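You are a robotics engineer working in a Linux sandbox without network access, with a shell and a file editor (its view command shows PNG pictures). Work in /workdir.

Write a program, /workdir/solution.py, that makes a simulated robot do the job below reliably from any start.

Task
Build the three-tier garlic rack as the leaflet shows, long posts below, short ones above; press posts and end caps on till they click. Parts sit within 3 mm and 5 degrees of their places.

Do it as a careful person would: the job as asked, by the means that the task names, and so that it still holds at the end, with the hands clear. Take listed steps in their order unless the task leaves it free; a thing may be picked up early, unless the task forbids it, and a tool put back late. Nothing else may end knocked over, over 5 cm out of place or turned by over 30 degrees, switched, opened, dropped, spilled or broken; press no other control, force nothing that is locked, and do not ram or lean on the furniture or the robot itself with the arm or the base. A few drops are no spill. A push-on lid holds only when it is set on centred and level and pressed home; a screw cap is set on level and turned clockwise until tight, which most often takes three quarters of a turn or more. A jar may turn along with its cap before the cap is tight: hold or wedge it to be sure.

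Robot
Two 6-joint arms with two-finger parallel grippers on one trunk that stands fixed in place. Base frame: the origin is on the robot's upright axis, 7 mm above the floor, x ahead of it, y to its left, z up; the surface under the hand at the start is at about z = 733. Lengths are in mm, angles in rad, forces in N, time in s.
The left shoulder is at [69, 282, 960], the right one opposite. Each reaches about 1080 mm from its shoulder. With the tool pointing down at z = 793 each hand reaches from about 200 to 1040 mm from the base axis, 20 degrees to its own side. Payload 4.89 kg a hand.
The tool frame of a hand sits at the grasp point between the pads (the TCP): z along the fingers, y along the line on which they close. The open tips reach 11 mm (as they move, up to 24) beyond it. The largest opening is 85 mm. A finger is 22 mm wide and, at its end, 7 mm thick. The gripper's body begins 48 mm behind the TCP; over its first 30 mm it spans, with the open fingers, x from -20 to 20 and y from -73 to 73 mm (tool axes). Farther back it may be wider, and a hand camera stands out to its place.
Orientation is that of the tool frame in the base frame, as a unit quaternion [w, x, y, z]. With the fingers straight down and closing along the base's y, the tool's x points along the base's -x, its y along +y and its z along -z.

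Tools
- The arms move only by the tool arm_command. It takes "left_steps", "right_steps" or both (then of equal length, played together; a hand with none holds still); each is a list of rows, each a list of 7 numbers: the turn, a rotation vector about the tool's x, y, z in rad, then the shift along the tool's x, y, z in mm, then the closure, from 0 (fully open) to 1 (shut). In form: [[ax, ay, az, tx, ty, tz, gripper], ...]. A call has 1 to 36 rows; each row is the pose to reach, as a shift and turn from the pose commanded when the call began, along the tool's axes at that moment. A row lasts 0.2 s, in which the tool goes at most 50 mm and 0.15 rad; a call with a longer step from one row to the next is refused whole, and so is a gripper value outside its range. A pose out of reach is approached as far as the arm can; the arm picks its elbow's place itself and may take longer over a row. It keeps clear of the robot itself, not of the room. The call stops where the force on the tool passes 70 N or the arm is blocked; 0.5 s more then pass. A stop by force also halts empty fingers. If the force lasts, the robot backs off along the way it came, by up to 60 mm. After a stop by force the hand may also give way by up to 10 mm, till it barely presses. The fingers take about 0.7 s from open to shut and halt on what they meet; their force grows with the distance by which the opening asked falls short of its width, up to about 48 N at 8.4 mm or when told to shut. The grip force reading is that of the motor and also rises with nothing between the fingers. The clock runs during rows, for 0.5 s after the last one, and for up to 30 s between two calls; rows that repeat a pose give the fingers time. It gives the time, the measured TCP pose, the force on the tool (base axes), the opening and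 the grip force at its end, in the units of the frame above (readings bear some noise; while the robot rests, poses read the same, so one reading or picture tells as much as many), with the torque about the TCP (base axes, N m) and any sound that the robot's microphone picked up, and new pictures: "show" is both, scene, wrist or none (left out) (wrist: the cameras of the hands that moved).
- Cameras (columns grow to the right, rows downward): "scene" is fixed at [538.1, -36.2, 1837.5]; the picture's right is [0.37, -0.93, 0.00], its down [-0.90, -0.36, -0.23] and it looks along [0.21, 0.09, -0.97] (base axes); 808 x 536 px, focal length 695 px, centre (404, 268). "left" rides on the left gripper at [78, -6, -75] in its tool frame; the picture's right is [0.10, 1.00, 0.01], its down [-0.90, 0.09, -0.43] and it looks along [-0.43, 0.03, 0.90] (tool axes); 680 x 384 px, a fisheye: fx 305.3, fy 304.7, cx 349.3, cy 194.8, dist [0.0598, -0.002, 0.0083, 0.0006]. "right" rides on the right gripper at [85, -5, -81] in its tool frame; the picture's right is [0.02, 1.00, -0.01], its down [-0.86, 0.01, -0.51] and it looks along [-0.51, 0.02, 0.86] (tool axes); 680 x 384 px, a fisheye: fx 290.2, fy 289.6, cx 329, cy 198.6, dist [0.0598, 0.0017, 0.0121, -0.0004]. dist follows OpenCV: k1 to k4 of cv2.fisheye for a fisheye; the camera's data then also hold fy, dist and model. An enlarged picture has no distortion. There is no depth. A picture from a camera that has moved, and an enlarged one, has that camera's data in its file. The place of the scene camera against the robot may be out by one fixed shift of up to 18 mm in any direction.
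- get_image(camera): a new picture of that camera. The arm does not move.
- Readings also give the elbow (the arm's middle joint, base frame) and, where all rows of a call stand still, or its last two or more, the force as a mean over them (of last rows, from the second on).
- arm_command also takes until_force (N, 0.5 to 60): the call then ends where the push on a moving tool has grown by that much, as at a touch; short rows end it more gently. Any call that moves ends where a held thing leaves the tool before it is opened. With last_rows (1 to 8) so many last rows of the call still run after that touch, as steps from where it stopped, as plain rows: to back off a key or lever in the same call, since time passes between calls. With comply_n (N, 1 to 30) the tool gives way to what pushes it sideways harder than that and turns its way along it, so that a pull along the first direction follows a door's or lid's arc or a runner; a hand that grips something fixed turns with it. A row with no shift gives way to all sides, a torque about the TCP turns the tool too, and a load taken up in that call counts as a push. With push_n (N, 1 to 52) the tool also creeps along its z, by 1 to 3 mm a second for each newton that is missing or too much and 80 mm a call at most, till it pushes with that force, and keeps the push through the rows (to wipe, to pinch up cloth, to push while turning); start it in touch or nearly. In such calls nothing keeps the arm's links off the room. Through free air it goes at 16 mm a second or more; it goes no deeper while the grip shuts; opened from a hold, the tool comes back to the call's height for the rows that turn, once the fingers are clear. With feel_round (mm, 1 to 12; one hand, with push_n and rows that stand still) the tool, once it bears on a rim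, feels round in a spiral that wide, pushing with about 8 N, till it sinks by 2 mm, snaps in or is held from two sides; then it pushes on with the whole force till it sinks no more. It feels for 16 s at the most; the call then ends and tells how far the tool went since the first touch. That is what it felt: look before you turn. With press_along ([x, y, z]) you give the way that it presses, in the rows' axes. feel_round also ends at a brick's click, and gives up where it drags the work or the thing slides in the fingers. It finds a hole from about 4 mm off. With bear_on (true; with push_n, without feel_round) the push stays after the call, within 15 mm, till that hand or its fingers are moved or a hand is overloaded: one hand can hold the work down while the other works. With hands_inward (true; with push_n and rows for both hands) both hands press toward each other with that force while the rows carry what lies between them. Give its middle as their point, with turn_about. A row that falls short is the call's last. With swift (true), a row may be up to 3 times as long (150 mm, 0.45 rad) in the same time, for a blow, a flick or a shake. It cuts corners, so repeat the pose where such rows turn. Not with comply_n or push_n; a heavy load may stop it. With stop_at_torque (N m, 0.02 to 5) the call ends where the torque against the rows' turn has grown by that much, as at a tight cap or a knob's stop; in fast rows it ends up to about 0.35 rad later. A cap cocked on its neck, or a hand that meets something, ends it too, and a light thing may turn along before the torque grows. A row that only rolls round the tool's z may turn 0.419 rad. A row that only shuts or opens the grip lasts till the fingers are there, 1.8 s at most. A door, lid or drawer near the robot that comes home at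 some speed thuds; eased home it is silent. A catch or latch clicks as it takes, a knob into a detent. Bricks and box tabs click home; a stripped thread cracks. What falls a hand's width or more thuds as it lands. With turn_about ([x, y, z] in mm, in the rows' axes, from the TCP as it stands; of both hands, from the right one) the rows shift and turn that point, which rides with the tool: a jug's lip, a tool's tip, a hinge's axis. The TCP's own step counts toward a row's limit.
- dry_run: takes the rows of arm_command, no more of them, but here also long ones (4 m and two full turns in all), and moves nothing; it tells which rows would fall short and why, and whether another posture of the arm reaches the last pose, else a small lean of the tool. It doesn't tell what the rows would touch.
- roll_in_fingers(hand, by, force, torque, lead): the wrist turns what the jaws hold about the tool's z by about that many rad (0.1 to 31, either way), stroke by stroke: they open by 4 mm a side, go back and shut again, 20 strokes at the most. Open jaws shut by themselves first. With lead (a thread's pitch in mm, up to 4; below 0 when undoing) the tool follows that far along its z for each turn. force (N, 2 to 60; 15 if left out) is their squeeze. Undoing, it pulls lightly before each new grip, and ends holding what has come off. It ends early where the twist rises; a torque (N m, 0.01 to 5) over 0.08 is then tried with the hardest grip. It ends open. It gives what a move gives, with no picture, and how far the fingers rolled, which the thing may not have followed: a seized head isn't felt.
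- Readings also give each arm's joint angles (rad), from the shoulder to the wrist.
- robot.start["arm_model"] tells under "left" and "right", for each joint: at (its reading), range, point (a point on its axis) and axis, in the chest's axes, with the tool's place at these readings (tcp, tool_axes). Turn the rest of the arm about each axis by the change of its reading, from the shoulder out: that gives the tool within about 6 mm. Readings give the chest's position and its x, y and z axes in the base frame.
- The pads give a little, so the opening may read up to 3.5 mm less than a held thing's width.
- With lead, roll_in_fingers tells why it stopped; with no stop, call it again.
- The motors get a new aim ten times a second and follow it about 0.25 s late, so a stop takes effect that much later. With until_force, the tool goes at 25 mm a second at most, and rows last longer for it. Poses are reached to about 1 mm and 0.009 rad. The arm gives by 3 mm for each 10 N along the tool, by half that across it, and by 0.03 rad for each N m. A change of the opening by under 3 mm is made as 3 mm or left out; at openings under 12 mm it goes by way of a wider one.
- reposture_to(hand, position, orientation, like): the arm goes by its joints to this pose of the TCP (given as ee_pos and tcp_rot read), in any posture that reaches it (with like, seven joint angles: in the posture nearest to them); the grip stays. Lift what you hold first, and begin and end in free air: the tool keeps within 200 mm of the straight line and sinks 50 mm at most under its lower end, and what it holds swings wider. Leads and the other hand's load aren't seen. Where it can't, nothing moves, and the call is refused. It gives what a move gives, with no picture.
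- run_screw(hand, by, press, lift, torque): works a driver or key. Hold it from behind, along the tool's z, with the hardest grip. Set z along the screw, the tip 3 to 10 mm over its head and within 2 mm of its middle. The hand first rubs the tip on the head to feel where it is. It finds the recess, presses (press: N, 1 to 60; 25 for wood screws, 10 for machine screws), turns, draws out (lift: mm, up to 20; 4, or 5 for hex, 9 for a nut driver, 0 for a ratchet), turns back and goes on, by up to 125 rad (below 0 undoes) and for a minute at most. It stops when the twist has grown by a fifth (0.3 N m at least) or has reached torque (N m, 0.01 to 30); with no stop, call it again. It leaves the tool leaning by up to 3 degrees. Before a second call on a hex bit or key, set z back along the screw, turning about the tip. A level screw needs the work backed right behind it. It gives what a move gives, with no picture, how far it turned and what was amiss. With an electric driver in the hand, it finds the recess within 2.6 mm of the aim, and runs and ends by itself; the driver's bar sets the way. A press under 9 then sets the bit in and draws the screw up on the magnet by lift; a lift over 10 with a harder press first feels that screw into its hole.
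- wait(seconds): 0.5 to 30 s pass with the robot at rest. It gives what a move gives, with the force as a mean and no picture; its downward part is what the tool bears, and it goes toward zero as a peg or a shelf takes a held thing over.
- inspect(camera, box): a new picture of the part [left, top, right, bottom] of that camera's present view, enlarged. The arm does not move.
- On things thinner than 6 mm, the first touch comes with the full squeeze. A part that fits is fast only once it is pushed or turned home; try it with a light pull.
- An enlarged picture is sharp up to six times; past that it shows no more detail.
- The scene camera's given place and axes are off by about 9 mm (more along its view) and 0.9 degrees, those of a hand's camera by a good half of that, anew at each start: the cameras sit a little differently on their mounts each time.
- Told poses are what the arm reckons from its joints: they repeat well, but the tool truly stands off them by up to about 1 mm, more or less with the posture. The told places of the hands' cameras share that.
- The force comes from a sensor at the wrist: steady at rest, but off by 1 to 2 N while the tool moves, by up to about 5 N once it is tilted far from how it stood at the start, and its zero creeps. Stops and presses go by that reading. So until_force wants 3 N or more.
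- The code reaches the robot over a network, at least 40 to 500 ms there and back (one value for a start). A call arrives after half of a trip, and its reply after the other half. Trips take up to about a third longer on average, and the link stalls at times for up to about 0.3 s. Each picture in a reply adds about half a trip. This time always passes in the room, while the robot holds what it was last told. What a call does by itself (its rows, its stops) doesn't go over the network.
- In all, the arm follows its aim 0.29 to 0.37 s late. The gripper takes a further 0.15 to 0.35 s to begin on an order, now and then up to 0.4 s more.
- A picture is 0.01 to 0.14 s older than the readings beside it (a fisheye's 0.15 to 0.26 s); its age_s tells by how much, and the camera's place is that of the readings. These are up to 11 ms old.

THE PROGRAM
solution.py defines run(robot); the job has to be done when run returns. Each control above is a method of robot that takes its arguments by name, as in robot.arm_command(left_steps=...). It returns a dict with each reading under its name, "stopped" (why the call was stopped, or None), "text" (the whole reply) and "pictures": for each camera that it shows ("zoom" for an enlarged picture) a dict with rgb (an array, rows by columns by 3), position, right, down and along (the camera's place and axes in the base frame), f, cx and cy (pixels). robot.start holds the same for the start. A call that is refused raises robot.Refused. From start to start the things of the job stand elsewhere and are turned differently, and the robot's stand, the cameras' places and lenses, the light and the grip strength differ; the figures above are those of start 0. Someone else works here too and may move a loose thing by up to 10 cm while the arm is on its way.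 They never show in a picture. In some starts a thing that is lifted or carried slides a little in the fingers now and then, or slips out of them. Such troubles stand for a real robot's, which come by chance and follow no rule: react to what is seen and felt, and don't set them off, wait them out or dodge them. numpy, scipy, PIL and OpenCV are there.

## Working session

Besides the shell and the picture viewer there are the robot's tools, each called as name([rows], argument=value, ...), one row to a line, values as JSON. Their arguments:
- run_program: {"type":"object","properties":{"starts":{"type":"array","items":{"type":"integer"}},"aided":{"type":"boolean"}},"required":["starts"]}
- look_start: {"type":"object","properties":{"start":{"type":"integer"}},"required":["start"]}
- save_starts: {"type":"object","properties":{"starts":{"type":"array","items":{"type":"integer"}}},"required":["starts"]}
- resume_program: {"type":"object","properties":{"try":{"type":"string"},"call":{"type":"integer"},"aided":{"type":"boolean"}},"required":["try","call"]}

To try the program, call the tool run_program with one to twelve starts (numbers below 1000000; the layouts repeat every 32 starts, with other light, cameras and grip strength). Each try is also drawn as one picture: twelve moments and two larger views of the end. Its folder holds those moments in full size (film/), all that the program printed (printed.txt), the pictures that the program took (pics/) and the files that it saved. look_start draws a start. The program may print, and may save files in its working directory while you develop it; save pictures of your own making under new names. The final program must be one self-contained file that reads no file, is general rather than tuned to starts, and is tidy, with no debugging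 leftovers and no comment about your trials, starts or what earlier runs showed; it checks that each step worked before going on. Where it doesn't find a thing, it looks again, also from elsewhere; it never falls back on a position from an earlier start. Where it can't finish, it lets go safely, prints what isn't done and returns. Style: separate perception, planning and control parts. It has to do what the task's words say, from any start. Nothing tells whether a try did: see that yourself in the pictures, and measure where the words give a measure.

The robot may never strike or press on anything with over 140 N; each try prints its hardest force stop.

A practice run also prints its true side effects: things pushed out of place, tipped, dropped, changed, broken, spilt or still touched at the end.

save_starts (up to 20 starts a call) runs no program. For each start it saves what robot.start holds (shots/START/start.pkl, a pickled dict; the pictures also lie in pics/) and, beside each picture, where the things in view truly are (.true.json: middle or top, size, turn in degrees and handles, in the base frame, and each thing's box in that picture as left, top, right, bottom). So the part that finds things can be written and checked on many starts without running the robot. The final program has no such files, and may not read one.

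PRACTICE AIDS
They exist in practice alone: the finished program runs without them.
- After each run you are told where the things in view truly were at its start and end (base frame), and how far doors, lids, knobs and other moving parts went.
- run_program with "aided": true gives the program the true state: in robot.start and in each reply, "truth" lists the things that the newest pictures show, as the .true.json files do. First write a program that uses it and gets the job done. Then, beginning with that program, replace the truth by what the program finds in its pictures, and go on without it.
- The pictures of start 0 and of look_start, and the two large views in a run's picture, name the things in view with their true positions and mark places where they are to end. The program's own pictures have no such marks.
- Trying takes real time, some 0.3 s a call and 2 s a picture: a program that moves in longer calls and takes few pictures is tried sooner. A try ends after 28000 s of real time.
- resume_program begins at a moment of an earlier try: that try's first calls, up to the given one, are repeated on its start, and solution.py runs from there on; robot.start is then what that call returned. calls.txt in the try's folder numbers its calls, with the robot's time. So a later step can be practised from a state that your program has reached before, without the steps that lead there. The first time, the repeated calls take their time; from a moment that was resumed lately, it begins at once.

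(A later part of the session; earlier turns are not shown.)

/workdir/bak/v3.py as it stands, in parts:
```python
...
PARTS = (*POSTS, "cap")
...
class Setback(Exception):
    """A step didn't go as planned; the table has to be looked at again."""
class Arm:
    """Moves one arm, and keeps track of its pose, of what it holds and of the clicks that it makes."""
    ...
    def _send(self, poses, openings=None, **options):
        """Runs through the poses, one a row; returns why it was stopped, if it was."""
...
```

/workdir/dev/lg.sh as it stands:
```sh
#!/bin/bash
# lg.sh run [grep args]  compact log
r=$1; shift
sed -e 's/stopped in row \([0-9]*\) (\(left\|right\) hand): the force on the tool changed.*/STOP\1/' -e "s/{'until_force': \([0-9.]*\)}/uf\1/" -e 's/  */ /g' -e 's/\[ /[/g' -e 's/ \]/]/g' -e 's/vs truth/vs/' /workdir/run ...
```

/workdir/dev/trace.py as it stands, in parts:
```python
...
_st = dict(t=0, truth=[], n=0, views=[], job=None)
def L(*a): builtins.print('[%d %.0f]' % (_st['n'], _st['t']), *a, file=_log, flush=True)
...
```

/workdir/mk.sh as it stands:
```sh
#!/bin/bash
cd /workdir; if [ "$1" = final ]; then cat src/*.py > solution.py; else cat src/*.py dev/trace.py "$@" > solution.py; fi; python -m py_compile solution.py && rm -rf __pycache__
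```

```bash
cd /workdir && for d in runs/0{11,12,16,17,18,21,22,23}_start*; do if grep -q "slipped out" $d/printed.txt 2>/dev/null; then echo "== $d"; W=190 dev/lg.sh $(basename $d) -B4 "left the tool" | grep -v TEXT | cut -c1-175; fi; done 2>&1 | head -120; cat dev/trace.py | head -80
```

```text
== runs/011_start14
[42 119] cmd l uf42.0 [886.5, 17.4, 851.5] F [-0.8, 0.1, 1.2] w 19.9 snap STOP8
[43 120] CARRY right long post [745. -25. 782.] -> [953. -175. 776.] seat lean 20/20 camz -0.3 cost 0.1
[46 133] refit long post True d [0. 0.2 -0.] tilt [-0. -0. 0.] gap 0.2 sup [0.97 0.94] vs [-0.7 0. 0.9] tilt 0
[47 136] cmd r uf6.0 [744.6, -25.4, 810.4] F [-1.3, -0.1, -0.1] w 36.0 
[49 140] cmd r {} [763.8, -39.3, 930.6] F [-1.5, 0.5, -0.2] w 0.0 thud stopped in row 7 (right hand): the held thing left the tool; the commanded pose is now the measured one
--
[164 410] refit red basket True d [0.2 0.4 -0.2] tilt [-1. -0. -0.] gap 0.8 sup [0.97 0.7] vs [0.3 0.7 0.6] tilt 0
[164 410] CARRY right cap [800. -11. 745.] -> [1007. -17. 1007.] seat lean 40/40 camz -0.6 cost 1.7
[166 414] refit cap True d [0.3 0.4 0.] tilt [0. 0. 0.] gap 0.5 sup [0.62 1.] vs [-0.2 1.1 0.8] tilt 0
[167 420] cmd r uf6.0 [794.2, -21.4, 763.1] F [-2.5, -0.7, 1.2] w 38.1 
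[169 424] cmd r {} [794.2, -20.6, 980.9] F [-2.7, 0.0, 0.5] w 0.0 stopped in row 7 (right hand): the held thing left the tool; the commanded pose is now the measured one
== runs/011_start27
[17 50] g [924.5 102.7 766.] 0.99 | y [899. 475.4 766.] 0.99 | r [922.5 -260. 766.] 1.00 | l [1034.8 -42.9 787.3] 0.93 | l [904.2 313. 787.3] 0.93 | l [935. -68.7 787.3] 0.89 
[17 50] CARRY left green basket [925. 103. 766.] -> [900. 75. 740.] seat lean 0/0 camz 0.0 cost 0.2
[21 73] refit green basket True d [-0.2 -0.3 -0.] tilt [-0. 0. -0.] gap 0.5 sup [0.98 0.87] vs [-0.7 -0.7 1.] tilt 0
[22 79] cmd l uf6.0 [843.1, 107.4, 773.5] F [-0.2, -0.2, 0.4] w 26.2 
[24 84] cmd l {} [853.7, 117.2, 892.7] F [0.1, -0.3, 0.1] w 0.0 thud stopped in row 10 (left hand): the held thing left the tool; the commanded pose is now the measured one
--
[40 130] stock 2s 7 missing {} new [('green basket', array([924., 100., 766.]), array([0., 0., 1.]))]
[40 130] CARRY left green basket [924. 100. 766.] -> [900. 75. 740.] seat lean 20/20 camz -0.3 cost 0.2
[44 148] refit green basket True d [-0. -0.2 -0.] tilt [0. -0. -0.] gap 0.2 sup [0.98 0.92] vs [-0.1 -0.7 1.] tilt 0
[45 154] cmd l uf6.0 [914.3, 41.4, 776.2] F [-0.1, 0.1, 0.5] w 25.9 
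[47 158] cmd l {} [908.6, 44.3, 904.0] F [-0.3, -0.3, 0.1] w 0.0 thud stopped in row 9 (left hand): the held thing left the tool; the commanded pose is now the measured one
== runs/016_start30
[228 514] nudge [-0.2 0.4 15.6] [948.8 132.1 1021.2] F [-1.4 1.2 1.7] w 20.7
[230 517] CARRY left cap [738. 226. 744.] -> [841. 127. 991.] seat lean 10/10 camz -0.2 cost 0.1
[232 521] refit cap True d [-0.3 -0.1 0.] tilt [0. -0. 0.] gap 0.3 sup [0.85 1.] vs [-0.4 0.4 -0.7] tilt 0
[233 527] cmd l uf6.0 [734.2, 225.3, 762.8] F [-1.0, 0.3, 0.5] w 36.3 
[235 530] cmd l {} [742.4, 218.4, 916.9] F [-0.5, 0.2, 0.3] w 0.0 thud stopped in row 7 (left hand): the held thing left the tool; the commanded pose is now the measured one
== runs/017_start149
[28 109] g [889.2 -245.8 761.3] 0.98 | y [789.9 -552.5 761.3] 0.99 | r [822.9 95.9 761.3] 0.99 | l [954.2 -47.8 783.1] 0.86 | l [866.6 -54.7 783.1] 0.83 | l [712.7 -378.5 783.
[28 109] CARRY right short post [1019. -238. 770.] -> [720. -200. 735.] aside lean 20/20 camz -0.3 cost 0.3
[30 135] refit short post True d [0.4 -0.3 -0.] tilt [0. -0. 0.] gap 0.5 sup [0.94 1.] vs [0.3 0.3 1.5] tilt 0
[31 140] cmd r uf6.0 [1018.1, -239.3, 785.6] F [0.4, 0.6, 0.0] w 36.9 
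[33 144] cmd r {} [1010.3, -238.1, 905.6] F [0.3, 0.2, -0.8] w 0.0 stopped in row 7 (right hand): the held thing left the tool; the commanded pose is now the measured one
--
[169 483] nudge [0.9 0.4 15.5] [841.2 -154.7 958.6] F [0.5 0. 1.2] w 20.1
[171 486] CARRY right short post [735. -46. 770.] -> [819. -320. 907.] seat lean 0/0 camz -0.0 cost 0.0
[173 490] refit short post True d [0.2 0.4 -0.] tilt [0. -0. 0.] gap 0.4 sup [1. 1.] vs [-0.3 0.5 1.5] tilt 0
[174 496] cmd r uf6.0 [734.9, -45.5, 785.9] F [-0.1, 0.2, 0.5] w 36.9 
[176 500] cmd r {} [747.7, -88.1, 919.6] F [0.5, 0.1, 0.0] w 0.0 thud stopped in row 8 (right hand): the held thing left the tool; the commanded pose is now the measured one
--
[245 687] nudge [-0.5 0.4 24.1] [933.9 -338.6 1039.9] F [1.4 0.8 2.2] w 22.4
[247 690] CARRY right cap [748. -123. 746.] -> [841. -155. 1011.] seat lean 10/10 camz -0.2 cost 0.1
[249 695] refit cap True d [0.1 0.5 0.] tilt [-0. -0. 0.] gap 0.5 sup [0.87 1.] vs [-0.2 0.9 1.6] tilt 0
[250 702] cmd r uf6.0 [745.3, -123.1, 764.2] F [1.0, 0.1, 0.6] w 38.8 
[252 706] cmd r {} [744.5, -123.1, 953.4] F [0.7, 0.6, -0.1] w 0.0 thud stopped in row 7 (right hand): the held thing left the tool; the commanded pose is now the measured one
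== runs/017_start157
[54 149] nudge [1.5 0.6 15.4] [816.2 -107.6 855.7] F [-0.1 0. 0.9] w 20.0
[56 152] CARRY left long post [734. -239. 784.] -> [936. 59. 778.] seat lean 20/20 camz -0.3 cost 0.1
[60 167] refit long post True d [0.4 -0.8 0.] tilt [-0. -0. -0.] gap 0.9 sup [0.8 1.] vs [0.4 -1.2 0.8] tilt 0
[61 172] cmd l uf6.0 [733.1, -238.3, 812.0] F [0.0, 1.2, -0.6] w 36.8 
[63 175] cmd l {} [732.7, -238.9, 925.7] F [-0.1, 0.8, -0.9] w 0.0 stopped in row 5 (left hand): the held thing left the tool; the commanded pose is now the measured one
--
[161 426] nudge [-0. -0. 8.2] [818.2 -107.2 958.1] F [-0.3 0. 0.3] w 20.0
[163 429] CARRY left short post [672. -164. 771.] -> [817. 58. 907.] seat lean 0/0 camz 0.0 cost 0.0
[166 442] refit short post True d [-0.3 -1.1 -0.] tilt [-0. 0. 0.] gap 1.1 sup [1. 1.] vs [0.6 -1.4 1.2] tilt 0
[167 448] cmd l uf6.0 [672.2, -165.1, 786.3] F [-0.5, -0.5, -0.3] w 36.1 
[169 452] cmd l {} [766.7, -19.0, 961.4] F [-0.9, -0.6, -0.4] w 0.0 thud stopped in row 12 (left hand): the held thing left the tool; the commanded pose is now the measured on
--
[199 545] nudge [0.9 -0.2 16.6] [817.7 58.1 958.6] F [-0.8 -0.2 -0.2] w 20.0
[201 548] CARRY right red basket [917. -322. 762.] -> [879. -24. 968.] seat lean 10/10 camz -0.2 cost 0.1
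[204 560] refit red basket True d [0.5 0.9 -0.] tilt [0. -0. -0.] gap 1.1 sup [0.83 0.75] vs [-0. 0.7 1.1] tilt 0
[205 566] cmd r uf6.0 [951.9, -271.3, 770.8] F [0.0, 0.5, 0.1] w 26.0 
[207 574] cmd r {} [840.1, -168.5, 1048.6] F [-0.3, 0.3, -0.7] w 0.0 thud stopped in row 22 (right hand): the held thing left the tool; the commanded pose is now the measured 
== runs/017_start162
[129 292] nudge [0.4 -0.4 15.7] [848.1 182. 966.1] F [0.3 0.1 -0.4] w 20.4
[131 295] CARRY right short post [976. -108. 743.] -> [866. -136. 743.] aside lean 35/35 camz -0.6 cost 2.0
[134 308] refit short post True d [-0.4 -2. -0.] tilt [2. 1. -0.] gap 2.0 sup [0.92 1.] vs [-1.5 -0.6 2.1] tilt 90
[136 316] cmd r uf6.0 [975.7, -110.4, 755.5] F [-0.4, -0.4, 0.5] w 85.3 
[138 320] cmd r {} [898.7, -167.2, 875.3] F [-0.4, 0.2, 0.2] w 22.8 thud stopped in row 9 (right hand): the held thing left the tool; the commanded pose is now the measured on
== runs/018_start150
[154 404] refit yellow basket True d [0.2 -0.6 0.1] tilt [-1. 0. -0.] gap 1.2 sup [1. 0.61] vs [-0.1 0.1 0.9] tilt 0
[154 404] CARRY right cap [819. 159. 755.] -> [988. -48. 1004.] seat lean 40/40 camz -0.6 cost 1.0
[156 408] refit cap True d [-1.4 -0.1 0.] tilt [0. 0. 0.] gap 1.4 sup [0.83 1.] vs [-1.8 -0.6 0.6] tilt 0
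[157 415] cmd r uf6.0 [807.9, 153.6, 772.9] F [-1.4, 1.2, 0.9] w 36.9 
[159 419] cmd r {} [810.1, 150.6, 970.8] F [-1.7, 0.5, 0.0] w 0.0 thud stopped in row 8 (right hand): the held thing left the tool; the commanded pose is now the measured one
== runs/018_start169
[74 171] nudge [1. -0.7 16.3] [863.9 3.9 876.2] F [0.3 0.2 0.6] w 21.1
[76 174] CARRY left red basket [865. 223. 777.] -> [890. -102. 885.] seat lean 20/20 camz -0.3 cost 0.4
[78 179] refit red basket True d [0.1 0.5 -0.] tilt [0. -0. -0.] gap 0.6 sup [1. 0.75] vs [-0.1 1. 0.5] tilt 0
[79 184] cmd l uf6.0 [884.5, 312.0, 784.7] F [0.6, -0.2, 0.4] w 26.5 
[81 189] cmd l {} [884.8, 312.0, 903.0] F [0.5, 0.1, 0.0] w 0.0 stopped in row 5 (left hand): the held thing left the tool; the commanded pose is now the measured one
== runs/021_start259
[31 99] refit short post True d [0. -0.2 -0.] tilt [-0. -0. 0.] gap 0.2 sup [1. 1.] vs [0. -0.2 -1.] tilt 0
[31 99] CARRY left long post [830. 233. 785.] -> [720. 370. 735.] aside lean 0/0 camz 0.0 cost 0.0
[33 103] refit long post True d [0. 0.1 -0.] tilt [-0. -0. 0.] gap 0.1 sup [0.95 1.] vs [0.2 0.4 -0.7] tilt 0
[34 107] cmd l uf6.0 [830.4, 234.0, 815.4] F [-0.2, 0.4, -0.5] w 37.1 
[36 113] cmd l {} [720.6, 370.1, 860.2] F [0.4, 0.9, 1.1] w 0.0 thud stopped in row 16 (left hand): the held thing left the tool; the commanded pose is now the measured one
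== runs/022_start260
[45 111] nudge [-0. -0. 7.9] [797.5 -73.3 864.4] F [0. -0.1 1.] w 19.9
[47 114] CARRY left long post [780. 224. 794.] -> [931. 80. 788.] seat lean 20/20 camz -0.3 cost 0.1
[51 126] refit long post True d [1.1 -0.3 0.] tilt [0. -0. 0.] gap 1.2 sup [0.63 0.89] vs [0.4 -0.8 -1.2] tilt 0
[52 130] cmd l uf6.0 [780.0, 224.7, 821.2] F [-1.2, 0.3, 0.9] w 35.9 
[54 134] cmd l {} [809.7, 195.3, 942.3] F [-1.2, 0.4, -0.1] w 0.0 thud stopped in row 8 (left hand): the held thing left the tool; the commanded pose is now the measured one
--
[230 538] nudge [-0. -0. 7.2] [769.8 46.4 1046.6] F [-0.8 0.9 0.8] w 22.0
[232 541] CARRY right cap [690. 75. 757.] -> [798. -73. 1019.] seat lean 10/10 camz -0.2 cost 0.1
[235 553] refit cap True d [0.3 -0.5 0.] tilt [0. -0. 0.] gap 0.6 sup [0.79 1.] vs [0.3 -0.7 -1.4] tilt 0
[236 558] cmd r uf6.0 [687.9, 73.1, 774.2] F [0.1, -0.8, 0.6] w 38.0 
[238 562] cmd r {} [701.7, 54.4, 990.1] F [0.0, 0.0, 0.4] w 0.0 thud, thud stopped in row 9 (right hand): the held thing left the tool; the commanded pose is now the measured 
== runs/022_start364
[77 220] nudge [1.2 0.6 15.7] [928.4 -96.3 847.7] F [0.6 -0.8 1.5] w 18.5
[79 224] CARRY right long post [792. -190. 783.] -> [828. -51. 778.] seat lean 0/0 camz 0.0 cost 0.0
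[81 228] refit long post True d [0. -0.1 -0.] tilt [-0. 0. 0.] gap 0.1 sup [0.98 0.88] vs [-0.7 0.2 -0.2] tilt 0
[82 232] cmd r uf6.0 [792.0, -189.2, 807.7] F [0.4, -0.6, 0.4] w 35.3 
[84 236] cmd r {} [792.3, -188.0, 927.4] F [0.7, 0.0, 0.4] w 0.0 stopped in row 6 (right hand): the held thing left the tool; the commanded pose is now the measured one

# ---- dev tracing ----
import builtins, pickle, time, traceback
np.set_printoptions(suppress=True, linewidth=200, precision=2)
_log = open('log.txt', 'w')
_st = dict(t=0, truth=[], n=0, views=[], job=None)
def L(*a): builtins.print('[%d %.0f]' % (_st['n'], _st['t']), *a, file=_log, flush=True)
def print(*a): L('PRINT', *a); builtins.print(*a)
class _Robot:
    def __init__(s, r): s.r = r; s.start = r.start; s.Refused = r.Refused
    def arm_command(s, **k):
        o = s.r.arm_command(**k); _st['t'] = o['time_s']; _st['n'] += 1; a = 'left' if 'left_steps' in k else 'right'
        _st['text'] = o['text']; _st.setdefault('w', []).append(o[a + '_grip_width'])
        if 'feel_round' in k: L('  TEXT', repr(o['text'][:500]))
        if o['stopped'] or o.get('heard') or len(k) > 1:
            L('   cmd', a[0], {x: y for x, y in k.items() if 'steps' not in x and x != 'press_along'}, o[a + '_ee_pos'], 'F', o[a + '_force'], 'w', o[a + '_grip_width'], o.get('heard') or '', (o['stopped'] or '')[:110].replace('the force on the tool changed by as much as was asked; the commanded pose now lies', 'force'))
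        return o
    def inspect(s, **k):
        o = s.r.inspect(**k); _st['n'] += 1; _st['truth'] = o.get('truth') or []
        return o
    def __getattr__(s, n): return getattr(s.r, n)
def _err(t):
    c = [x for x in _st['truth'] if t.name in x['name']]
    if not c: return ''
    x = min(c, key=lambda x: np.linalg.norm(t.middle - x['centre']))
    return 'vs truth %s tilt %s' % ((t.middle - x['centre']).round(1), x['tilt'])
def _dump(t): return None if t is None else (t.kind, t.position.copy(), t.axes.copy(), t.scale, t.colour)
_vi = View.__init__
def _vinit(s, camera, picture, correction, blockers=()):
    _vi(s, camera, picture, correction, blockers); j = _st['job']; w = j.world; s.n = _st['n']
    _st['views'].append(dict(n=s.n, cam=camera, pic={k: v for k, v in picture.items() if k != 'rgb'}, corr=correction.copy(), truth=_st['truth'],
        arms={a: (x.pose.copy(), x.width, _dump(x.held)) for a, x in j.arms.items()},
        balls=[(b.centres, b.radii) for b in blockers if isinstance(b, Balls)],
        world=w and dict(ground=w.ground, scale=w.scale, order=w.order, leaflet=_dump(w.leaflet), loose=[_dump(t) for t in w.loose], outline=w.outline,
                         base=w.rack and _dump(w.rack.base), built=w.rack and [w.rack.places.index(p) for p in w.rack.built])))
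    pickle.dump(_st['views'], open('views.pkl', 'wb'))
View.__init__ = _vinit
_refit = refit
def refit(thing, views, world, *a):
    t0 = thing.copy(); r = _refit(thing, views, world, *a)
    if len(views) == 1 or not r:
        L('  refit', thing.name, r, 'd', (thing.position - t0.position).round(1), 'tilt', (1000 * (thing.axis - t0.axis)).round(), 'gap %.1f' % thing.gap_to(t0), 'sup', np.array(support(thing, views, world.things)), _err(thing))
    return r
_sh = sight_held
def sight_held(held, tool, view):
    t0 = held.copy(); _sh(held, tool, view)
    L('  held', held.name, 'SLID' * int(held.gap_to(t0) > 2.5), 'd', (held.position - t0.position).round(1), 'tilt', (1000 * (held.axis - t0.axis)).round(), 'sup', np.array(support(held.copy(shaded=True), [view])), _err(held))
_sr = sight_rack
def sight_rack(world, views, held=()):
    top = world.rack.top()[0]; t0 = top.copy(); r = _sr(world, views, held); t = top.copy()
    if r is not None: t.pose = r @ t.pose
    L('  rack', r is not None, 'd', (t.position - t0.position).round(1), 'rot', (1000 * turn_vector(t.axes @ t0.axes.T)).round(), 'sup', np.array(support(t, views, [x for x in [*world.things, *held] if x is not top])), _err(top))
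    return r
_tk = Arm.take
def _take(s, thing, grasp, pose):
    r = _tk(s, thing, grasp, pose)
    if not r: L('  take failed: widths', _st['w'][-3:], 'wanted %.1f' % grasp.width)
    return r
Arm.take = _take
_nu = Arm._nudge
def _nudge(s, shift):
    r = _nu(s, shift); L('    nudge', shift.round(1), s.pose[:3, 3], 'F', s.force, 'w', s.width); return r
Arm._nudge = _nudge
_pr = Arm.press
def _press(s, give):
    L('  PRESS', 'tips' if give > 5 else 'grip'); return _pr(s, give)
Arm.press = _press
_ar = Arm._arrive
def _arrive(s, poses, openings=None):
    p0 = s.pose
    n0 = _st['n']
    try:
        _ar(s, poses, openings)
    except Setback as e:
        L('  ARRIVE', e, 'from', p0[:3, 3], 'goal', poses[-1][:3, 3], poses[-1][:3, 2], 'at', s.pose[:3, 3], 'slack %.0f roll %.2f' % (s.kinematics.slack(poses[-1][:3, 3], poses[-1][:3, 2]), s.kinematics.roll(poses[-1])), len(poses)); L('  TEXT', repr(_st['text'])); raise
Arm._arrive = _arrive
_fw = first_world
def first_world(views, corrections):
    t0 = time.process_time(); w = _fw(views, corrections)
    L('first world %.0fs' % (time.process_time() - t0), w and (round(w.ground, 1), round(w.scale * 188, 1), w.order, missing(w)), corrections)
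```

```bash
cd /workdir && for d in runs/0{11,12,16,17,18,21,22,23}_start*; do if grep -q "slipped out" $d/printed.txt 2>/dev/null; then echo "== $d"; grep -E "slipped|left the tool|stock.*new \[\(" $d/log.txt | grep -v -E "TEXT|ARRIVE" | sed -e 's/array//g; s/  */ /g; s/stopped in row//; s/the held thing.*//' | cut -c1-220; fi; done 2>&1 | head -90
```

```text
== runs/011_start14
[49 140] cmd r {} [763.8, -39.3, 930.6] F [-1.5, 0.5, -0.2] w 0.0 thud  7 (right hand): 
[49 140] PRINT Looking again: the long post slipped out of the fingers.
[65 186] stock 4s 7 missing {} new [('long post', ([743., -25., 782.]), ([-0., 0., 1.]))]
[169 424] cmd r {} [794.2, -20.6, 980.9] F [-2.7, 0.0, 0.5] w 0.0  7 (right hand): 
[169 424] PRINT Looking again: the cap slipped out of the fingers.
[185 472] stock 3s 7 missing {} new [('cap', ([803., 16., 745.]), ([-0.85, -0.53, 0. ]))]
== runs/011_start27
[24 84] cmd l {} [853.7, 117.2, 892.7] F [0.1, -0.3, 0.1] w 0.0 thud  10 (left hand): 
[24 84] PRINT Looking again: the green basket slipped out of the fingers.
[40 130] stock 2s 7 missing {} new [('green basket', ([924., 100., 766.]), ([0., 0., 1.]))]
[47 158] cmd l {} [908.6, 44.3, 904.0] F [-0.3, -0.3, 0.1] w 0.0 thud  9 (left hand): 
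[47 158] PRINT Looking again: the green basket slipped out of the fingers.
[63 205] stock 2s 7 missing {} new [('green basket', ([918., 85., 766.]), ([-0., 0., 1.]))]
== runs/016_start30
[235 530] cmd l {} [742.4, 218.4, 916.9] F [-0.5, 0.2, 0.3] w 0.0 thud  7 (left hand): 
[235 530] PRINT Looking again: the cap slipped out of the fingers.
[251 576] stock 5s 7 missing {} new [('cap', ([726., 224., 745.]), ([-0.74, -0.67, 0. ]))]
== runs/017_start149
[33 144] cmd r {} [1010.3, -238.1, 905.6] F [0.3, 0.2, -0.8] w 0.0  7 (right hand): 
[33 144] PRINT Looking again: the short post slipped out of the fingers.
[50 198] stock 4s 7 missing {} new [('short post', ([1071., -247., 745.]), ([ 0.99, -0.14, -0. ]))]
[176 500] cmd r {} [747.7, -88.1, 919.6] F [0.5, 0.1, 0.0] w 0.0 thud  8 (right hand): 
[176 500] PRINT Looking again: the short post slipped out of the fingers.
[193 554] stock 4s 7 missing {} new [('short post', ([737., -50., 770.]), ([-0., -0., 1.]))]
[252 706] cmd r {} [744.5, -123.1, 953.4] F [0.7, 0.6, -0.1] w 0.0 thud  7 (right hand): 
[252 706] PRINT Looking again: the cap slipped out of the fingers.
[269 761] stock 3s 7 missing {} new [('cap', ([ 682., -294., 746.]), ([-0.77, -0.63, 0. ]))]
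== runs/017_start157
[63 175] cmd l {} [732.7, -238.9, 925.7] F [-0.1, 0.8, -0.9] w 0.0  5 (left hand): 
[63 175] PRINT Looking again: the long post slipped out of the fingers.
[79 227] stock 5s 7 missing {} new [('long post', ([ 734., -240., 784.]), ([0., 0., 1.]))]
[169 452] cmd l {} [766.7, -19.0, 961.4] F [-0.9, -0.6, -0.4] w 0.0 thud  12 (left hand): 
[169 452] PRINT Looking again: the short post slipped out of the fingers.
[185 503] stock 4s 7 missing {} new [('short post', ([723., -84., 771.]), ([ 0., -0., 1.]))]
[207 574] cmd r {} [840.1, -168.5, 1048.6] F [-0.3, 0.3, -0.7] w 0.0 thud  22 (right hand): 
[207 574] PRINT Looking again: the red basket slipped out of the fingers.
[223 625] stock 3s 7 missing {} new [('red basket', ([ 877., -276., 762.]), ([0., 0., 1.]))]
== runs/017_start162
[138 320] cmd r {} [898.7, -167.2, 875.3] F [-0.4, 0.2, 0.2] w 22.8 thud  9 (right hand): 
[138 320] PRINT Looking again: the short post slipped out of the fingers.
[154 368] stock 4s 7 missing {} new [('short post', ([ 960., -159., 743.]), ([-0.26, 0.97, 0. ]))]
== runs/018_start150
[159 419] cmd r {} [810.1, 150.6, 970.8] F [-1.7, 0.5, 0.0] w 0.0 thud  8 (right hand): 
[159 419] PRINT Looking again: the cap slipped out of the fingers.
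[176 474] stock 4s 7 missing {} new [('cap', ([721., 139., 755.]), ([ 0.79, -0.61, 0. ]))]
== runs/018_start169
[81 189] cmd l {} [884.8, 312.0, 903.0] F [0.5, 0.1, 0.0] w 0.0  5 (left hand): 
[81 189] PRINT Looking again: the red basket slipped out of the fingers.
[97 234] stock 3s 7 missing {} new [('red basket', ([865., 224., 777.]), ([ 0., -0., 1.]))]
== runs/021_start259
[36 113] cmd l {} [720.6, 370.1, 860.2] F [0.4, 0.9, 1.1] w 0.0 thud  16 (left hand): 
[36 113] PRINT Looking again: the long post slipped out of the fingers.
[52 159] stock 4s 7 missing {} new [('long post', ([719., 367., 785.]), ([-0., 0., 1.]))]
== runs/022_start260
[54 134] cmd l {} [809.7, 195.3, 942.3] F [-1.2, 0.4, -0.1] w 0.0 thud  8 (left hand): 
[54 134] PRINT Looking again: the long post slipped out of the fingers.
[71 180] stock 6s 7 missing {} new [('long post', ([725., 247., 756.]), ([-0.9 , 0.44, 0. ]))]
[238 562] cmd r {} [701.7, 54.4, 990.1] F [0.0, 0.0, 0.4] w 0.0 thud, thud  9 (right hand): 
[238 562] PRINT Looking again: the cap slipped out of the fingers.
== runs/022_start364
[84 236] cmd r {} [792.3, -188.0, 927.4] F [0.7, 0.0, 0.4] w 0.0  6 (right hand): 
[84 236] PRINT Looking again: the long post slipped out of the fingers.
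[101 287] stock 5s 7 missing {} new [('long post', ([ 766., -148., 748.]), ([-0.78, 0.63, 0. ]))]
```

```bash
cd /workdir
cat > dev/light.py <<'E'

_tk2 = Arm.take
def _take2(s, thing, grasp, pose):
    r = _tk2(s, thing, grasp, pose)
    if r and thing.kind in PARTS and grasp.width < 30:
        s.opening = s.width - 2.0
        s._send([s.pose] * 2)
        L('  LIGHT asked %.1f was %.1f now %.1f' % (s.opening, s._held_width, s.width), [l for l in _st['text'].split('\n') if s.side + '_grasp' in l])
    return r
Arm.take = _take2
_se2 = Arm._send
def _send2(s, poses, openings=None, **o):
    r = _se2(s, poses, openings, **o)
    if s.held and s.opening > 0 and (s.width < s.opening + 0.8 or 'left the tool' in str(r)):
        thing, s.held = s.held, None
        raise Setback(f"the {thing.name} slipped out of the fingers")
    return r
Arm._send = _send2
_pr2 = Arm.press
def _press2(s, give):
    if s.opening > 0:
        s._send([s.pose] * 2, [0.0] * 2)
    return _pr2(s, give)
Arm.press = _press2
PATIENCE = 3
E
./mk.sh dev/light.py; tail -30 dev/trace.py | cut -c1-200
```

```text
def first_world(views, corrections):
    t0 = time.process_time(); w = _fw(views, corrections)
    L('first world %.0fs' % (time.process_time() - t0), w and (round(w.ground, 1), round(w.scale * 188, 1), w.order, missing(w)), corrections)
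    if w: L('   ', ' | '.join('%s %s %.2f' % (t.name[0], t.middle.round(1), support(t, views, w.things)[0]) for t in w.loose))
    return w
_ts = take_stock
def take_stock(world, views):
    t0 = time.process_time(); old = list(world.loose); _ts(world, views)
    L('stock %.0fs' % (time.process_time() - t0), len(views), 'missing', missing(world), 'new', [(t.name, t.middle.round(), t.axis) for t in world.loose if t not in old] if world.rack else '')
_co = Job.carry_out
def _carry_out(s, c):
    L('CARRY', c.side, c.thing.name, c.thing.middle.round(), '->', c.goal.position.round(), 'seat' if c.goal in s.world.rack.places else 'aside', 'lean %d/%d' % tuple(np.degrees(np.arccos(np.clip(-p[2
    _co(s, c)
Job.carry_out = _carry_out
_aim = Job.aim
def _aim2(s, arm, *a):
    r = _aim(s, arm, *a); L('  aim', r[:3, 3], 'w', arm.width); return r
Job.aim = _aim2
def run(robot):
    _st['job'] = Job(_Robot(robot))
    try: _st['job'].run()
    except Exception: L(traceback.format_exc()); raise
_rc = recognise_cap
def recognise_cap(cap, view, world):
    t0 = cap.copy(); _rc(cap, view, world)
    if cap.gap_to(t0) > .01: L('  PRINT posture', t0.axis, '->', cap.axis, _err(cap))
_sl = Job.slide_rack
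def _slide(s, arm, c):
    L('  PRINT slide', c.goal.position - c.thing.position); _sl(s, arm, c); L('  PRINT slid', c.thing.position - c.goal.position)
Job.slide_rack = _slide
```

run_program(starts=[417,260,149,150,30,14], aided=true)

```text
start 417: the program ran to its end; ended at 526 s after 245 calls; force stops 0; side effects: none; picture: runs/025_start417/film.png
truly, at the start (base frame, mm): green basket middle [805.0, -31.0, 776.0], turned -172.0 degrees; red basket middle [724.0, -348.0, 776.0], turned 90.0 degrees; yellow basket middle [738.0, 395.0, 776.0], turned 32.0 degrees; long post middle [760.0, 161.0, 798.0], turned -10.0 degrees; long post middle [843.0, -184.0, 798.0], turned -37.0 degrees; long post middle [922.0, 94.0, 798.0], turned 22.0 degrees; long post middle [733.0, -209.0, 798.0], turned 18.0 degrees; short post middle [603.0, -190.0, 785.0], turned -17.0 degrees; short post middle [756.0, -180.0, 785.0], turned 1.0 degrees; short post middle [702.0, 149.0, 785.0], turned -19.0 degrees; short post middle [667.0, 129.0, 785.0], turned 3.0 degrees; end cap middle [636.0, 52.0, 760.0], turned 78.0 degrees; end cap middle [611.0, 3.0, 760.0], turned 69.0 degrees; end cap middle [615.0, -60.0, 760.0], turned -32.0 degrees; end cap middle [614.0, -111.0, 760.0], turned -21.0 degrees; leaflet middle [970.0, 352.0, 876.0], turned -93.0 degrees
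truly, at the end (base frame, mm): green basket middle [805.0, -32.0, 776.0], turned -172.0 degrees; red basket middle [805.0, -31.0, 904.0], turned -172.0 degrees; yellow basket middle [805.0, -31.0, 1008.0], turned 8.0 degrees; long post middle [896.0, -80.0, 840.0], turned -32.0 degrees; long post middle [731.0, -104.0, 840.0], turned -28.0 degrees; long post middle [878.0, 40.0, 840.0], turned -29.0 degrees; long post middle [714.0, 16.0, 840.0], turned 11.0 degrees; short post middle [714.0, 17.0, 956.0], turned -9.0 degrees; short post middle [896.0, -80.0, 956.0], turned -21.0 degrees; short post middle [731.0, -103.0, 956.0], turned -41.0 degrees; short post middle [879.0, 40.0, 956.0], turned -14.0 degrees; end cap middle [896.0, -80.0, 1035.0], turned 80.0 degrees; end cap middle [732.0, -103.0, 1035.0], turned 91.0 degrees; end cap middle [879.0, 40.0, 1035.0], turned -9.0 degrees; end cap middle [715.0, 17.0, 1035.0], turned -36.0 degrees
The rack is built.

start 260: the program ran to its end; ended at 663 s after 287 calls; force stops 0; side effects: none; picture: runs/025_start260/film.png
truly, at the start (base frame, mm): green basket middle [864.0, 3.0, 773.0], turned -167.0 degrees; red basket middle [762.0, 377.0, 773.0], turned -162.0 degrees; yellow basket middle [883.0, -349.0, 773.0], turned -8.0 degrees; long post middle [781.0, 224.0, 795.0], turned -7.0 degrees; long post middle [972.0, -143.0, 795.0], turned -3.0 degrees; long post middle [743.0, -121.0, 795.0], turned 0.0 degrees; long post middle [779.0, 167.0, 795.0], turned -36.0 degrees; short post middle [850.0, 156.0, 782.0], turned 48.0 degrees; short post middle [883.0, -205.0, 782.0], turned 20.0 degrees; short post middle [838.0, -126.0, 782.0], turned 1.0 degrees; short post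 middle [855.0, 230.0, 782.0], turned -19.0 degrees; end cap middle [844.0, 103.0, 758.0], turned 42.0 degrees; end cap middle [690.0, 75.0, 758.0], turned 28.0 degrees; end cap middle [720.0, -31.0, 758.0], turned 20.0 degrees; end cap middle [789.0, -118.0, 758.0], turned 20.0 degrees
truly, at the end (base frame, mm): green basket middle [864.0, 3.0, 773.0], turned -167.0 degrees; red basket middle [864.0, 3.0, 901.0], turned -167.0 degrees; yellow basket middle [865.0, 4.0, 1003.0], turned 13.0 degrees; long post middle [931.0, 80.0, 837.0], turned 6.0 degrees; long post middle [958.0, -37.0, 837.0], turned -6.0 degrees; long post middle [797.0, -74.0, 837.0], turned -1.0 degrees; long post middle [771.0, 44.0, 837.0], turned -42.0 degrees; short post middle [770.0, 44.0, 952.0], turned 46.0 degrees; short post middle [797.0, -74.0, 952.0], turned 33.0 degrees; short post middle [958.0, -37.0, 952.0], turned -48.0 degrees; short post middle [931.0, 80.0, 952.0], turned -36.0 degrees; end cap middle [931.0, 81.0, 1030.0], turned 116.0 degrees; end cap middle [798.0, -74.0, 1030.0], turned 56.0 degrees; end cap middle [771.0, 44.0, 1030.0], turned 18.0 degrees; end cap middle [958.0, -37.0, 1030.0], turned 3.0 degrees
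Looking again: the fingers didn't close on the cap.
Looking again: the cap slipped out of the fingers.
The rack is built.

start 149: the program ran to its end; ended at 868 s after 322 calls; force stops 0; side effects: none; picture: runs/025_start149/film.png
truly, at the start (base frame, mm): green basket middle [889.0, -246.0, 760.0], turned -97.0 degrees; yellow basket middle [790.0, -553.0, 760.0], turned 160.0 degrees; red basket middle [823.0, 96.0, 760.0], turned -33.0 degrees; long post middle [955.0, -48.0, 782.0], turned 1.0 degrees; long post middle [774.0, -245.0, 782.0], turned -4.0 degrees; long post middle [713.0, -379.0, 782.0], turned -27.0 degrees; long post middle [867.0, -55.0, 782.0], turned -17.0 degrees; short post middle [775.0, -40.0, 769.0], turned 8.0 degrees; short post middle [1019.0, -239.0, 769.0], turned 30.0 degrees; short post middle [907.0, -399.0, 769.0], turned -42.0 degrees; short post middle [735.0, -46.0, 769.0], turned 38.0 degrees; end cap middle [814.0, -65.0, 744.0], turned 24.0 degrees; end cap middle [748.0, -123.0, 744.0], turned 26.0 degrees; end cap middle [785.0, -174.0, 744.0], turned 130.0 degrees; end cap middle [751.0, -298.0, 744.0], turned 18.0 degrees
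truly, at the end (base frame, mm): green basket middle [890.0, -244.0, 760.0], turned -97.0 degrees; yellow basket middle [890.0, -243.0, 890.0], turned 83.0 degrees; red basket middle [890.0, -243.0, 994.0], turned -97.0 degrees; long post middle [960.0, -168.0, 825.0], turned -21.0 degrees; long post middle [839.0, -154.0, 825.0], turned 4.0 degrees; long post middle [941.0, -334.0, 825.0], turned 27.0 degrees; long post middle [820.0, -320.0, 825.0], turned -112.0 degrees; short post middle [839.0, -153.0, 942.0], turned -43.0 degrees; short post middle [960.0, -167.0, 942.0], turned 19.0 degrees; short post middle [941.0, -333.0, 942.0], turned -170.0 degrees; short post middle [820.0, -319.0, 942.0], turned 32.0 degrees; end cap middle [839.0, -153.0, 1021.0], turned -49.0 degrees; end cap middle [820.0, -319.0, 1021.0], turned 138.0 degrees; end cap middle [960.0, -167.0, 1021.0], turned 153.0 degrees; end cap middle [941.0, -333.0, 1021.0], turned 42.0 degrees
Looking again: the short post slipped out of the fingers.
Looking again: the long post slipped out of the fingers.
Looking again: the yellow basket slipped out of the fingers.
The rack is built.

start 150: the program ran to its end; ended at 401 s after 109 calls; force stops 0; side effects: rack long2 on the floor; picture: runs/025_start150/film.png
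truly, at the start (base frame, mm): green basket middle [897.0, -18.0, 769.0], turned 126.0 degrees; red basket middle [760.0, 332.0, 769.0], turned -56.0 degrees; yellow basket middle [964.0, -441.0, 769.0], turned 50.0 degrees; long post middle [666.0, 139.0, 789.0], turned 20.0 degrees; long post middle [716.0, 92.0, 789.0], turned 8.0 degrees; long post middle [744.0, 143.0, 789.0], turned -22.0 degrees; long post middle [762.0, -190.0, 789.0], turned 0.0 degrees; short post middle [703.0, -211.0, 777.0], turned 38.0 degrees; short post middle [866.0, 101.0, 777.0], turned 12.0 degrees; short post middle [827.0, -221.0, 777.0], turned 5.0 degrees; short post middle [917.0, -172.0, 777.0], turned -28.0 degrees; end cap middle [819.0, 160.0, 754.0], turned -144.0 degrees; end cap middle [710.0, 1.0, 754.0], turned 173.0 degrees; end cap middle [762.0, -64.0, 754.0], turned -86.0 degrees; end cap middle [665.0, -67.0, 754.0], turned 6.0 degrees
truly, at the end (base frame, mm): green basket middle [898.0, -18.0, 769.0], turned 126.0 degrees; red basket middle [760.0, 332.0, 769.0], turned -56.0 degrees; yellow basket middle [964.0, -441.0, 769.0], turned 50.0 degrees; long post middle [666.0, 139.0, 789.0], turned 20.0 degrees; long post middle [692.0, 47.0, 753.0], turned -29.0 degrees; long post middle [671.0, -147.0, 29.0], turned 27.0 degrees; long post middle [990.0, -48.0, 830.0], turned -172.0 degrees; short post middle [703.0, -211.0, 777.0], turned 38.0 degrees; short post middle [866.0, 101.0, 777.0], turned 12.0 degrees; short post middle [827.0, -221.0, 777.0], turned 5.0 degrees; short post middle [917.0, -172.0, 777.0], turned -28.0 degrees; end cap middle [819.0, 160.0, 754.0], turned -144.0 degrees; end cap middle [710.0, 1.0, 754.0], turned 173.0 degrees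; end cap middle [762.0, -64.0, 754.0], turned -86.0 degrees; end cap middle [665.0, -67.0, 754.0], turned 6.0 degrees
Looking again: the long post slipped out of the fingers.
Looking again: the right hand didn't get there (stopped in row 6 (right hand): the held thing left the tool; the commanded pose is now the measured one).
Looking again: the long post slipped out of the fingers.
Looking again: the right hand didn't get there (stopped in row 4 (right hand): the held thing left the tool; the commanded pose is now the measured one).
Looking again: the long post slipped out of the fingers.
Not done: a long post isn't on; a long post isn't on; a long post isn't on; a red basket isn't on; a short post isn't on; a short post isn't on; a short post isn't on; a short post isn't on; a yellow basket isn't on; a cap isn't on; a cap isn't on; a cap isn't on; a cap isn't on.

start 30: the program ran to its end; ended at 770 s after 340 calls; force stops 0; side effects: none; picture: runs/025_start30/film.png
truly, at the start (base frame, mm): green basket middle [924.0, 51.0, 760.0], turned 6.0 degrees; yellow basket middle [881.0, 401.0, 760.0], turned 115.0 degrees; red basket middle [832.0, -267.0, 760.0], turned -113.0 degrees; long post middle [666.0, 220.0, 780.0], turned -12.0 degrees; long post middle [721.0, 161.0, 780.0], turned -17.0 degrees; long post middle [824.0, -135.0, 780.0], turned -26.0 degrees; long post middle [910.0, 223.0, 780.0], turned 6.0 degrees; short post middle [701.0, -100.0, 744.0], turned 119.0 degrees; short post middle [788.0, 195.0, 768.0], turned -5.0 degrees; short post middle [879.0, -112.0, 744.0], turned -171.0 degrees; short post middle [994.0, -90.0, 744.0], turned -91.0 degrees; end cap middle [779.0, 80.0, 745.0], turned -144.0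 degrees; end cap middle [738.0, 225.0, 745.0], turned -104.0 degrees; end cap middle [683.0, 170.0, 745.0], turned -55.0 degrees; end cap middle [793.0, 5.0, 745.0], turned 32.0 degrees
truly, at the end (base frame, mm): green basket middle [901.0, 49.0, 760.0], turned 90.0 degrees; yellow basket middle [901.0, 49.0, 880.0], turned 91.0 degrees; red basket middle [902.0, 49.0, 977.0], turned -89.0 degrees; long post middle [843.0, 126.0, 820.0], turned -25.0 degrees; long post middle [958.0, -28.0, 820.0], turned -29.0 degrees; long post middle [844.0, -29.0, 820.0], turned -41.0 degrees; long post middle [957.0, 127.0, 820.0], turned -10.0 degrees; short post middle [959.0, -28.0, 928.0], turned 121.0 degrees; short post middle [843.0, 126.0, 928.0], turned -20.0 degrees; short post middle [845.0, -29.0, 928.0], turned 105.0 degrees; short post middle [957.0, 127.0, 928.0], turned -119.0 degrees; end cap middle [957.0, 127.0, 1002.0], turned -159.0 degrees; end cap middle [844.0, 126.0, 1002.0], turned -152.0 degrees; end cap middle [846.0, -30.0, 1002.0], turned -33.0 degrees; end cap middle [959.0, -28.0, 1002.0], turned 45.0 degrees
Looking again: the fingers didn't close on the short post.
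The rack is built.

start 14: the program ran to its end; ended at 735 s after 275 calls; force stops 0; side effects: none; picture: runs/025_start14/film.png
truly, at the start (base frame, mm): green basket middle [918.0, -79.0, 760.0], turned 73.0 degrees; yellow basket middle [871.0, 210.0, 760.0], turned 15.0 degrees; red basket middle [899.0, -399.0, 760.0], turned -92.0 degrees; long post middle [852.0, -195.0, 781.0], turned -44.0 degrees; long post middle [746.0, -25.0, 781.0], turned 8.0 degrees; long post middle [988.0, 57.0, 781.0], turned 21.0 degrees; long post middle [840.0, 56.0, 781.0], turned 39.0 degrees; short post middle [784.0, -179.0, 743.0], turned -156.0 degrees; short post middle [819.0, -251.0, 769.0], turned -31.0 degrees; short post middle [797.0, 86.0, 769.0], turned 19.0 degrees; short post middle [914.0, -251.0, 769.0], turned -43.0 degrees; end cap middle [793.0, 35.0, 744.0], turned -25.0 degrees; end cap middle [800.0, -12.0, 744.0], turned 167.0 degrees; end cap middle [763.0, -65.0, 744.0], turned -74.0 degrees; end cap middle [771.0, -329.0, 744.0], turned -91.0 degrees
truly, at the end (base frame, mm): green basket middle [1125.0, -247.0, 828.0], turned -149.0 degrees; yellow basket middle [965.0, -266.0, 843.0], turned 129.0 degrees; red basket middle [985.0, -450.0, 760.0], turned -99.0 degrees; long post middle [1039.0, -229.0, 746.0], turned -58.0 degrees; long post middle [1102.0, -332.0, 746.0], turned -59.0 degrees; long post middle [1102.0, -332.0, 910.0], turned -59.0 degrees; long post middle [1039.0, -229.0, 910.0], turned -59.0 degrees; short post middle [944.0, -321.0, 941.0], turned 130.0 degrees; short post middle [979.0, -363.0, 786.0], turned -51.0 degrees; short post middle [871.0, -233.0, 900.0], turned -51.0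 degrees; short post middle [907.0, -276.0, 745.0], turned -51.0 degrees; end cap middle [793.0, 35.0, 744.0], turned -25.0 degrees; end cap middle [800.0, -12.0, 744.0], turned 167.0 degrees; end cap middle [763.0, -65.0, 744.0], turned -74.0 degrees; end cap middle [771.0, -329.0, 744.0], turned -91.0 degrees
Looking again: the yellow basket doesn't sit where it was put.
Looking again: the red basket isn't where it was.
Looking again: the right hand didn't get there (stopped in row 16 (right hand): the held thing left the tool; the commanded pose is now the measured one).
Looking again: the rack isn't found.
Not done: a red basket isn't on; a cap isn't on; a cap isn't on; a cap isn't on; a cap isn't on.
```

```bash
cd /workdir && W=190 dev/lg.sh 025_start14 -B14 -A12 "PRINT Looking" | grep -v -E "nudge|TEXT" | cut -c1-190 | head -70
```

```text
[104 240] held yellow basket d [-1.2 -0.2 -0.7] tilt [-0. -2. -0.] sup [0.75 0.27] vs [-2.3 0.7 4.4] tilt 2
[105 240] rack True d [0.3 0.1 0.4] rot [-0. -1. -2.] sup [0.92 0.58] vs [-0.6 -0. 0.9] tilt 0
[105 240] aim [925.77 5.8 897.86] w 3.8
[107 244] cmd l uf6.0 [925.5, 5.3, 913.3] F [-0.8, 0.5, -2.0] w 3.8 
[108 246] cmd l uf6.0 [926.2, 5.4, 902.9] F [-1.1, 0.2, -1.0] w 3.8 STOP6
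[110 249] held yellow basket d [-0.3 0.2 -0.2] tilt [-0. -3. -0.] sup [0.78 0.27] vs [-2. 0.9 4.6] tilt 3
[111 249] rack True d [0.4 -0. -0.1] rot [0. -1. 2.] sup [0.93 0.58] vs [-0.1 -0.1 0.8] tilt 0
[111 249] aim [926.43 5.66 897.79] w 3.8
[113 254] cmd l uf6.0 [926.2, 5.3, 912.2] F [-1.2, 0.8, -2.3] w 3.8 
[114 255] cmd l uf6.0 [926.2, 5.4, 903.2] F [-1.1, 0.4, -0.7] w 3.8 STOP6
[115 272] cmd l {'push_n': 12.0, 'feel_round': 4} [926.9, 0.9, 900.6] F [0.9, 2.1, 7.1] w 3.8 
[119 278] refit yellow basket True d [-0.3 -5.2 -0.5] tilt [0. 2. -0.] gap 9.1 sup [0.98 0.65] vs [-0.4 -0.2 0.5] tilt 0
[119 278] PRINT Looking again: the yellow basket doesn't sit where it was put.
[136 327] rack True d [-0.1 -4.2 -0.1] rot [1. -4. -35.] sup [0.88 2.7] vs [-0.2 0.8 0.7] tilt 0
[136 327] stock 2s 7 missing {} new []
[136 327] CARRY left short post [784. -178. 744.] -> [1004. -25. 904.] seat lean 40/50 camz -0.8 cost 0.5
[141 348] refit short post True d [0.3 -0.3 0.] tilt [2. 1. -0.] gap 0.5 sup [0.91 1.] vs [-0.1 0.5 1.3] tilt 90
[142 354] cmd l uf6.0 [775.5, -159.3, 762.8] F [-0.3, -0.6, -0.8] w 36.0 
[144 358] LIGHT asked 17.9 was 19.9 now 19.9 ['left_grasp_force: 16.3']
[147 367] held short post d [0.3 -0.2 -0.2] tilt [-0. -2. 0.] sup [0.97 0.75] vs [-0.1 0.1 0.3] tilt 0
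[148 367] rack True d [-0.5 -1.5 0.2] rot [-5. 2. -1.] sup [1. 0.33] vs [-0.7 -0.7 1.] tilt 0
[148 367] aim [985.01 -24.87 959.82] w 19.9
[150 370] cmd l uf6.0 [985.6, -24.6, 974.7] F [-2.5, 1.8, 0.3] w 19.9 
[151 372] cmd l uf6.0 [985.0, -24.6, 961.2] F [-1.9, 1.5, 0.9] w 19.9 STOP6
[152 374] PRESS grip
--
[204 473] held short post d [-0.5 -0.2 -0.5] tilt [1. -1. -0.] sup [0.92 0.55] vs [-0.5 0.5 0.6] tilt 0
[205 473] rack True d [0.1 0.7 -0.2] rot [1. -0. 3.] sup [1. 0.41] vs [-0.1 0.3 0.9] tilt 0
[205 473] aim [838.2 -141.67 955.52] w 19.9
[207 476] cmd r uf6.0 [838.5, -141.9, 970.3] F [-1.0, -0.6, -0.2] w 19.9 
[208 478] cmd r uf6.0 [837.8, -141.7, 956.5] F [-0.5, -0.3, 0.1] w 19.9 STOP6
[209 480] PRESS grip
[213 486] cmd r {} [837.5, -141.7, 955.3] F [0.0, -0.8, 49.7] w 19.9 snap 
[216 490] CARRY right red basket [899. -398. 760.] -> [921. -84. 964.] seat lean 20/20 camz -0.3 cost 0.2
[218 496] refit red basket False d [0. 0. 0.] tilt [0. 0. 0.] gap 0.0 sup [0.02 0.89] vs [-84.4 26.8 0.2] tilt 0
[218 496] PRINT Looking again: the red basket isn't where it was.
[234 543] rack True d [0.5 0.2 0.2] rot [1. -0. -0.] sup [0.96 4.65] vs [-0.6 0.5 1.1] tilt 0
[234 543] refit red basket False d [0. 0. 0.] tilt [0. 0. 0.] gap 0.0 sup [0.04 3.78] vs [-84.4 26.8 0.2] tilt 0
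[234 543] stock 2s 7 missing {} new [('red basket', array([983., -424., 760.]), array([0., -0., 1.]))]
[234 543] CARRY right red basket [983. -424. 760.] -> [921. -84. 964.] seat lean 20/20 camz -0.3 cost 0.2
[235 551] cmd r {} [932.3, -407.5, 870.4] F [-1.1, -0.7, -0.1] w 26.2 stopped in row 16 (right hand): the held thing left the tool; the commanded pose is now the measured one
[235 551] ARRIVE the right hand didn't get there (stopped in row 16 (right hand): the held thing left the tool; the commanded pose is now the measured one) from [887.1 -71.6 991.5] goal [922
[235 551] PRINT Looking again: the right hand didn't get there (stopped in row 16 (right hand): the held thing left the tool; the commanded pose is now the measured one).
[251 598] rack False d [0. 0. 0.] rot [0. 0. 0.] sup [0.01 4.66] vs [-43.6 182.5 45.1] tilt 90
[251 598] stock 2s 7 missing {} new []
[264 649] rack False d [0. 0. 0.] rot [0. 0. 0.] sup [0.01 6.98] vs [-43.6 182.5 45.1] tilt 90
[264 649] stock 1s 11 missing {} new []
[274 701] rack False d [0. 0. 0.] rot [0. 0. 0.] sup [0.02 9.2] vs [-43.6 182.5 45.1] tilt 90
[274 701] stock 2s 15 missing {} new []
[274 701] PRINT Looking again: the rack isn't found.
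[275 735] PRINT Not done: a red basket isn't on; a cap isn't on; a cap isn't on; a cap isn't on; a cap isn't on.
```

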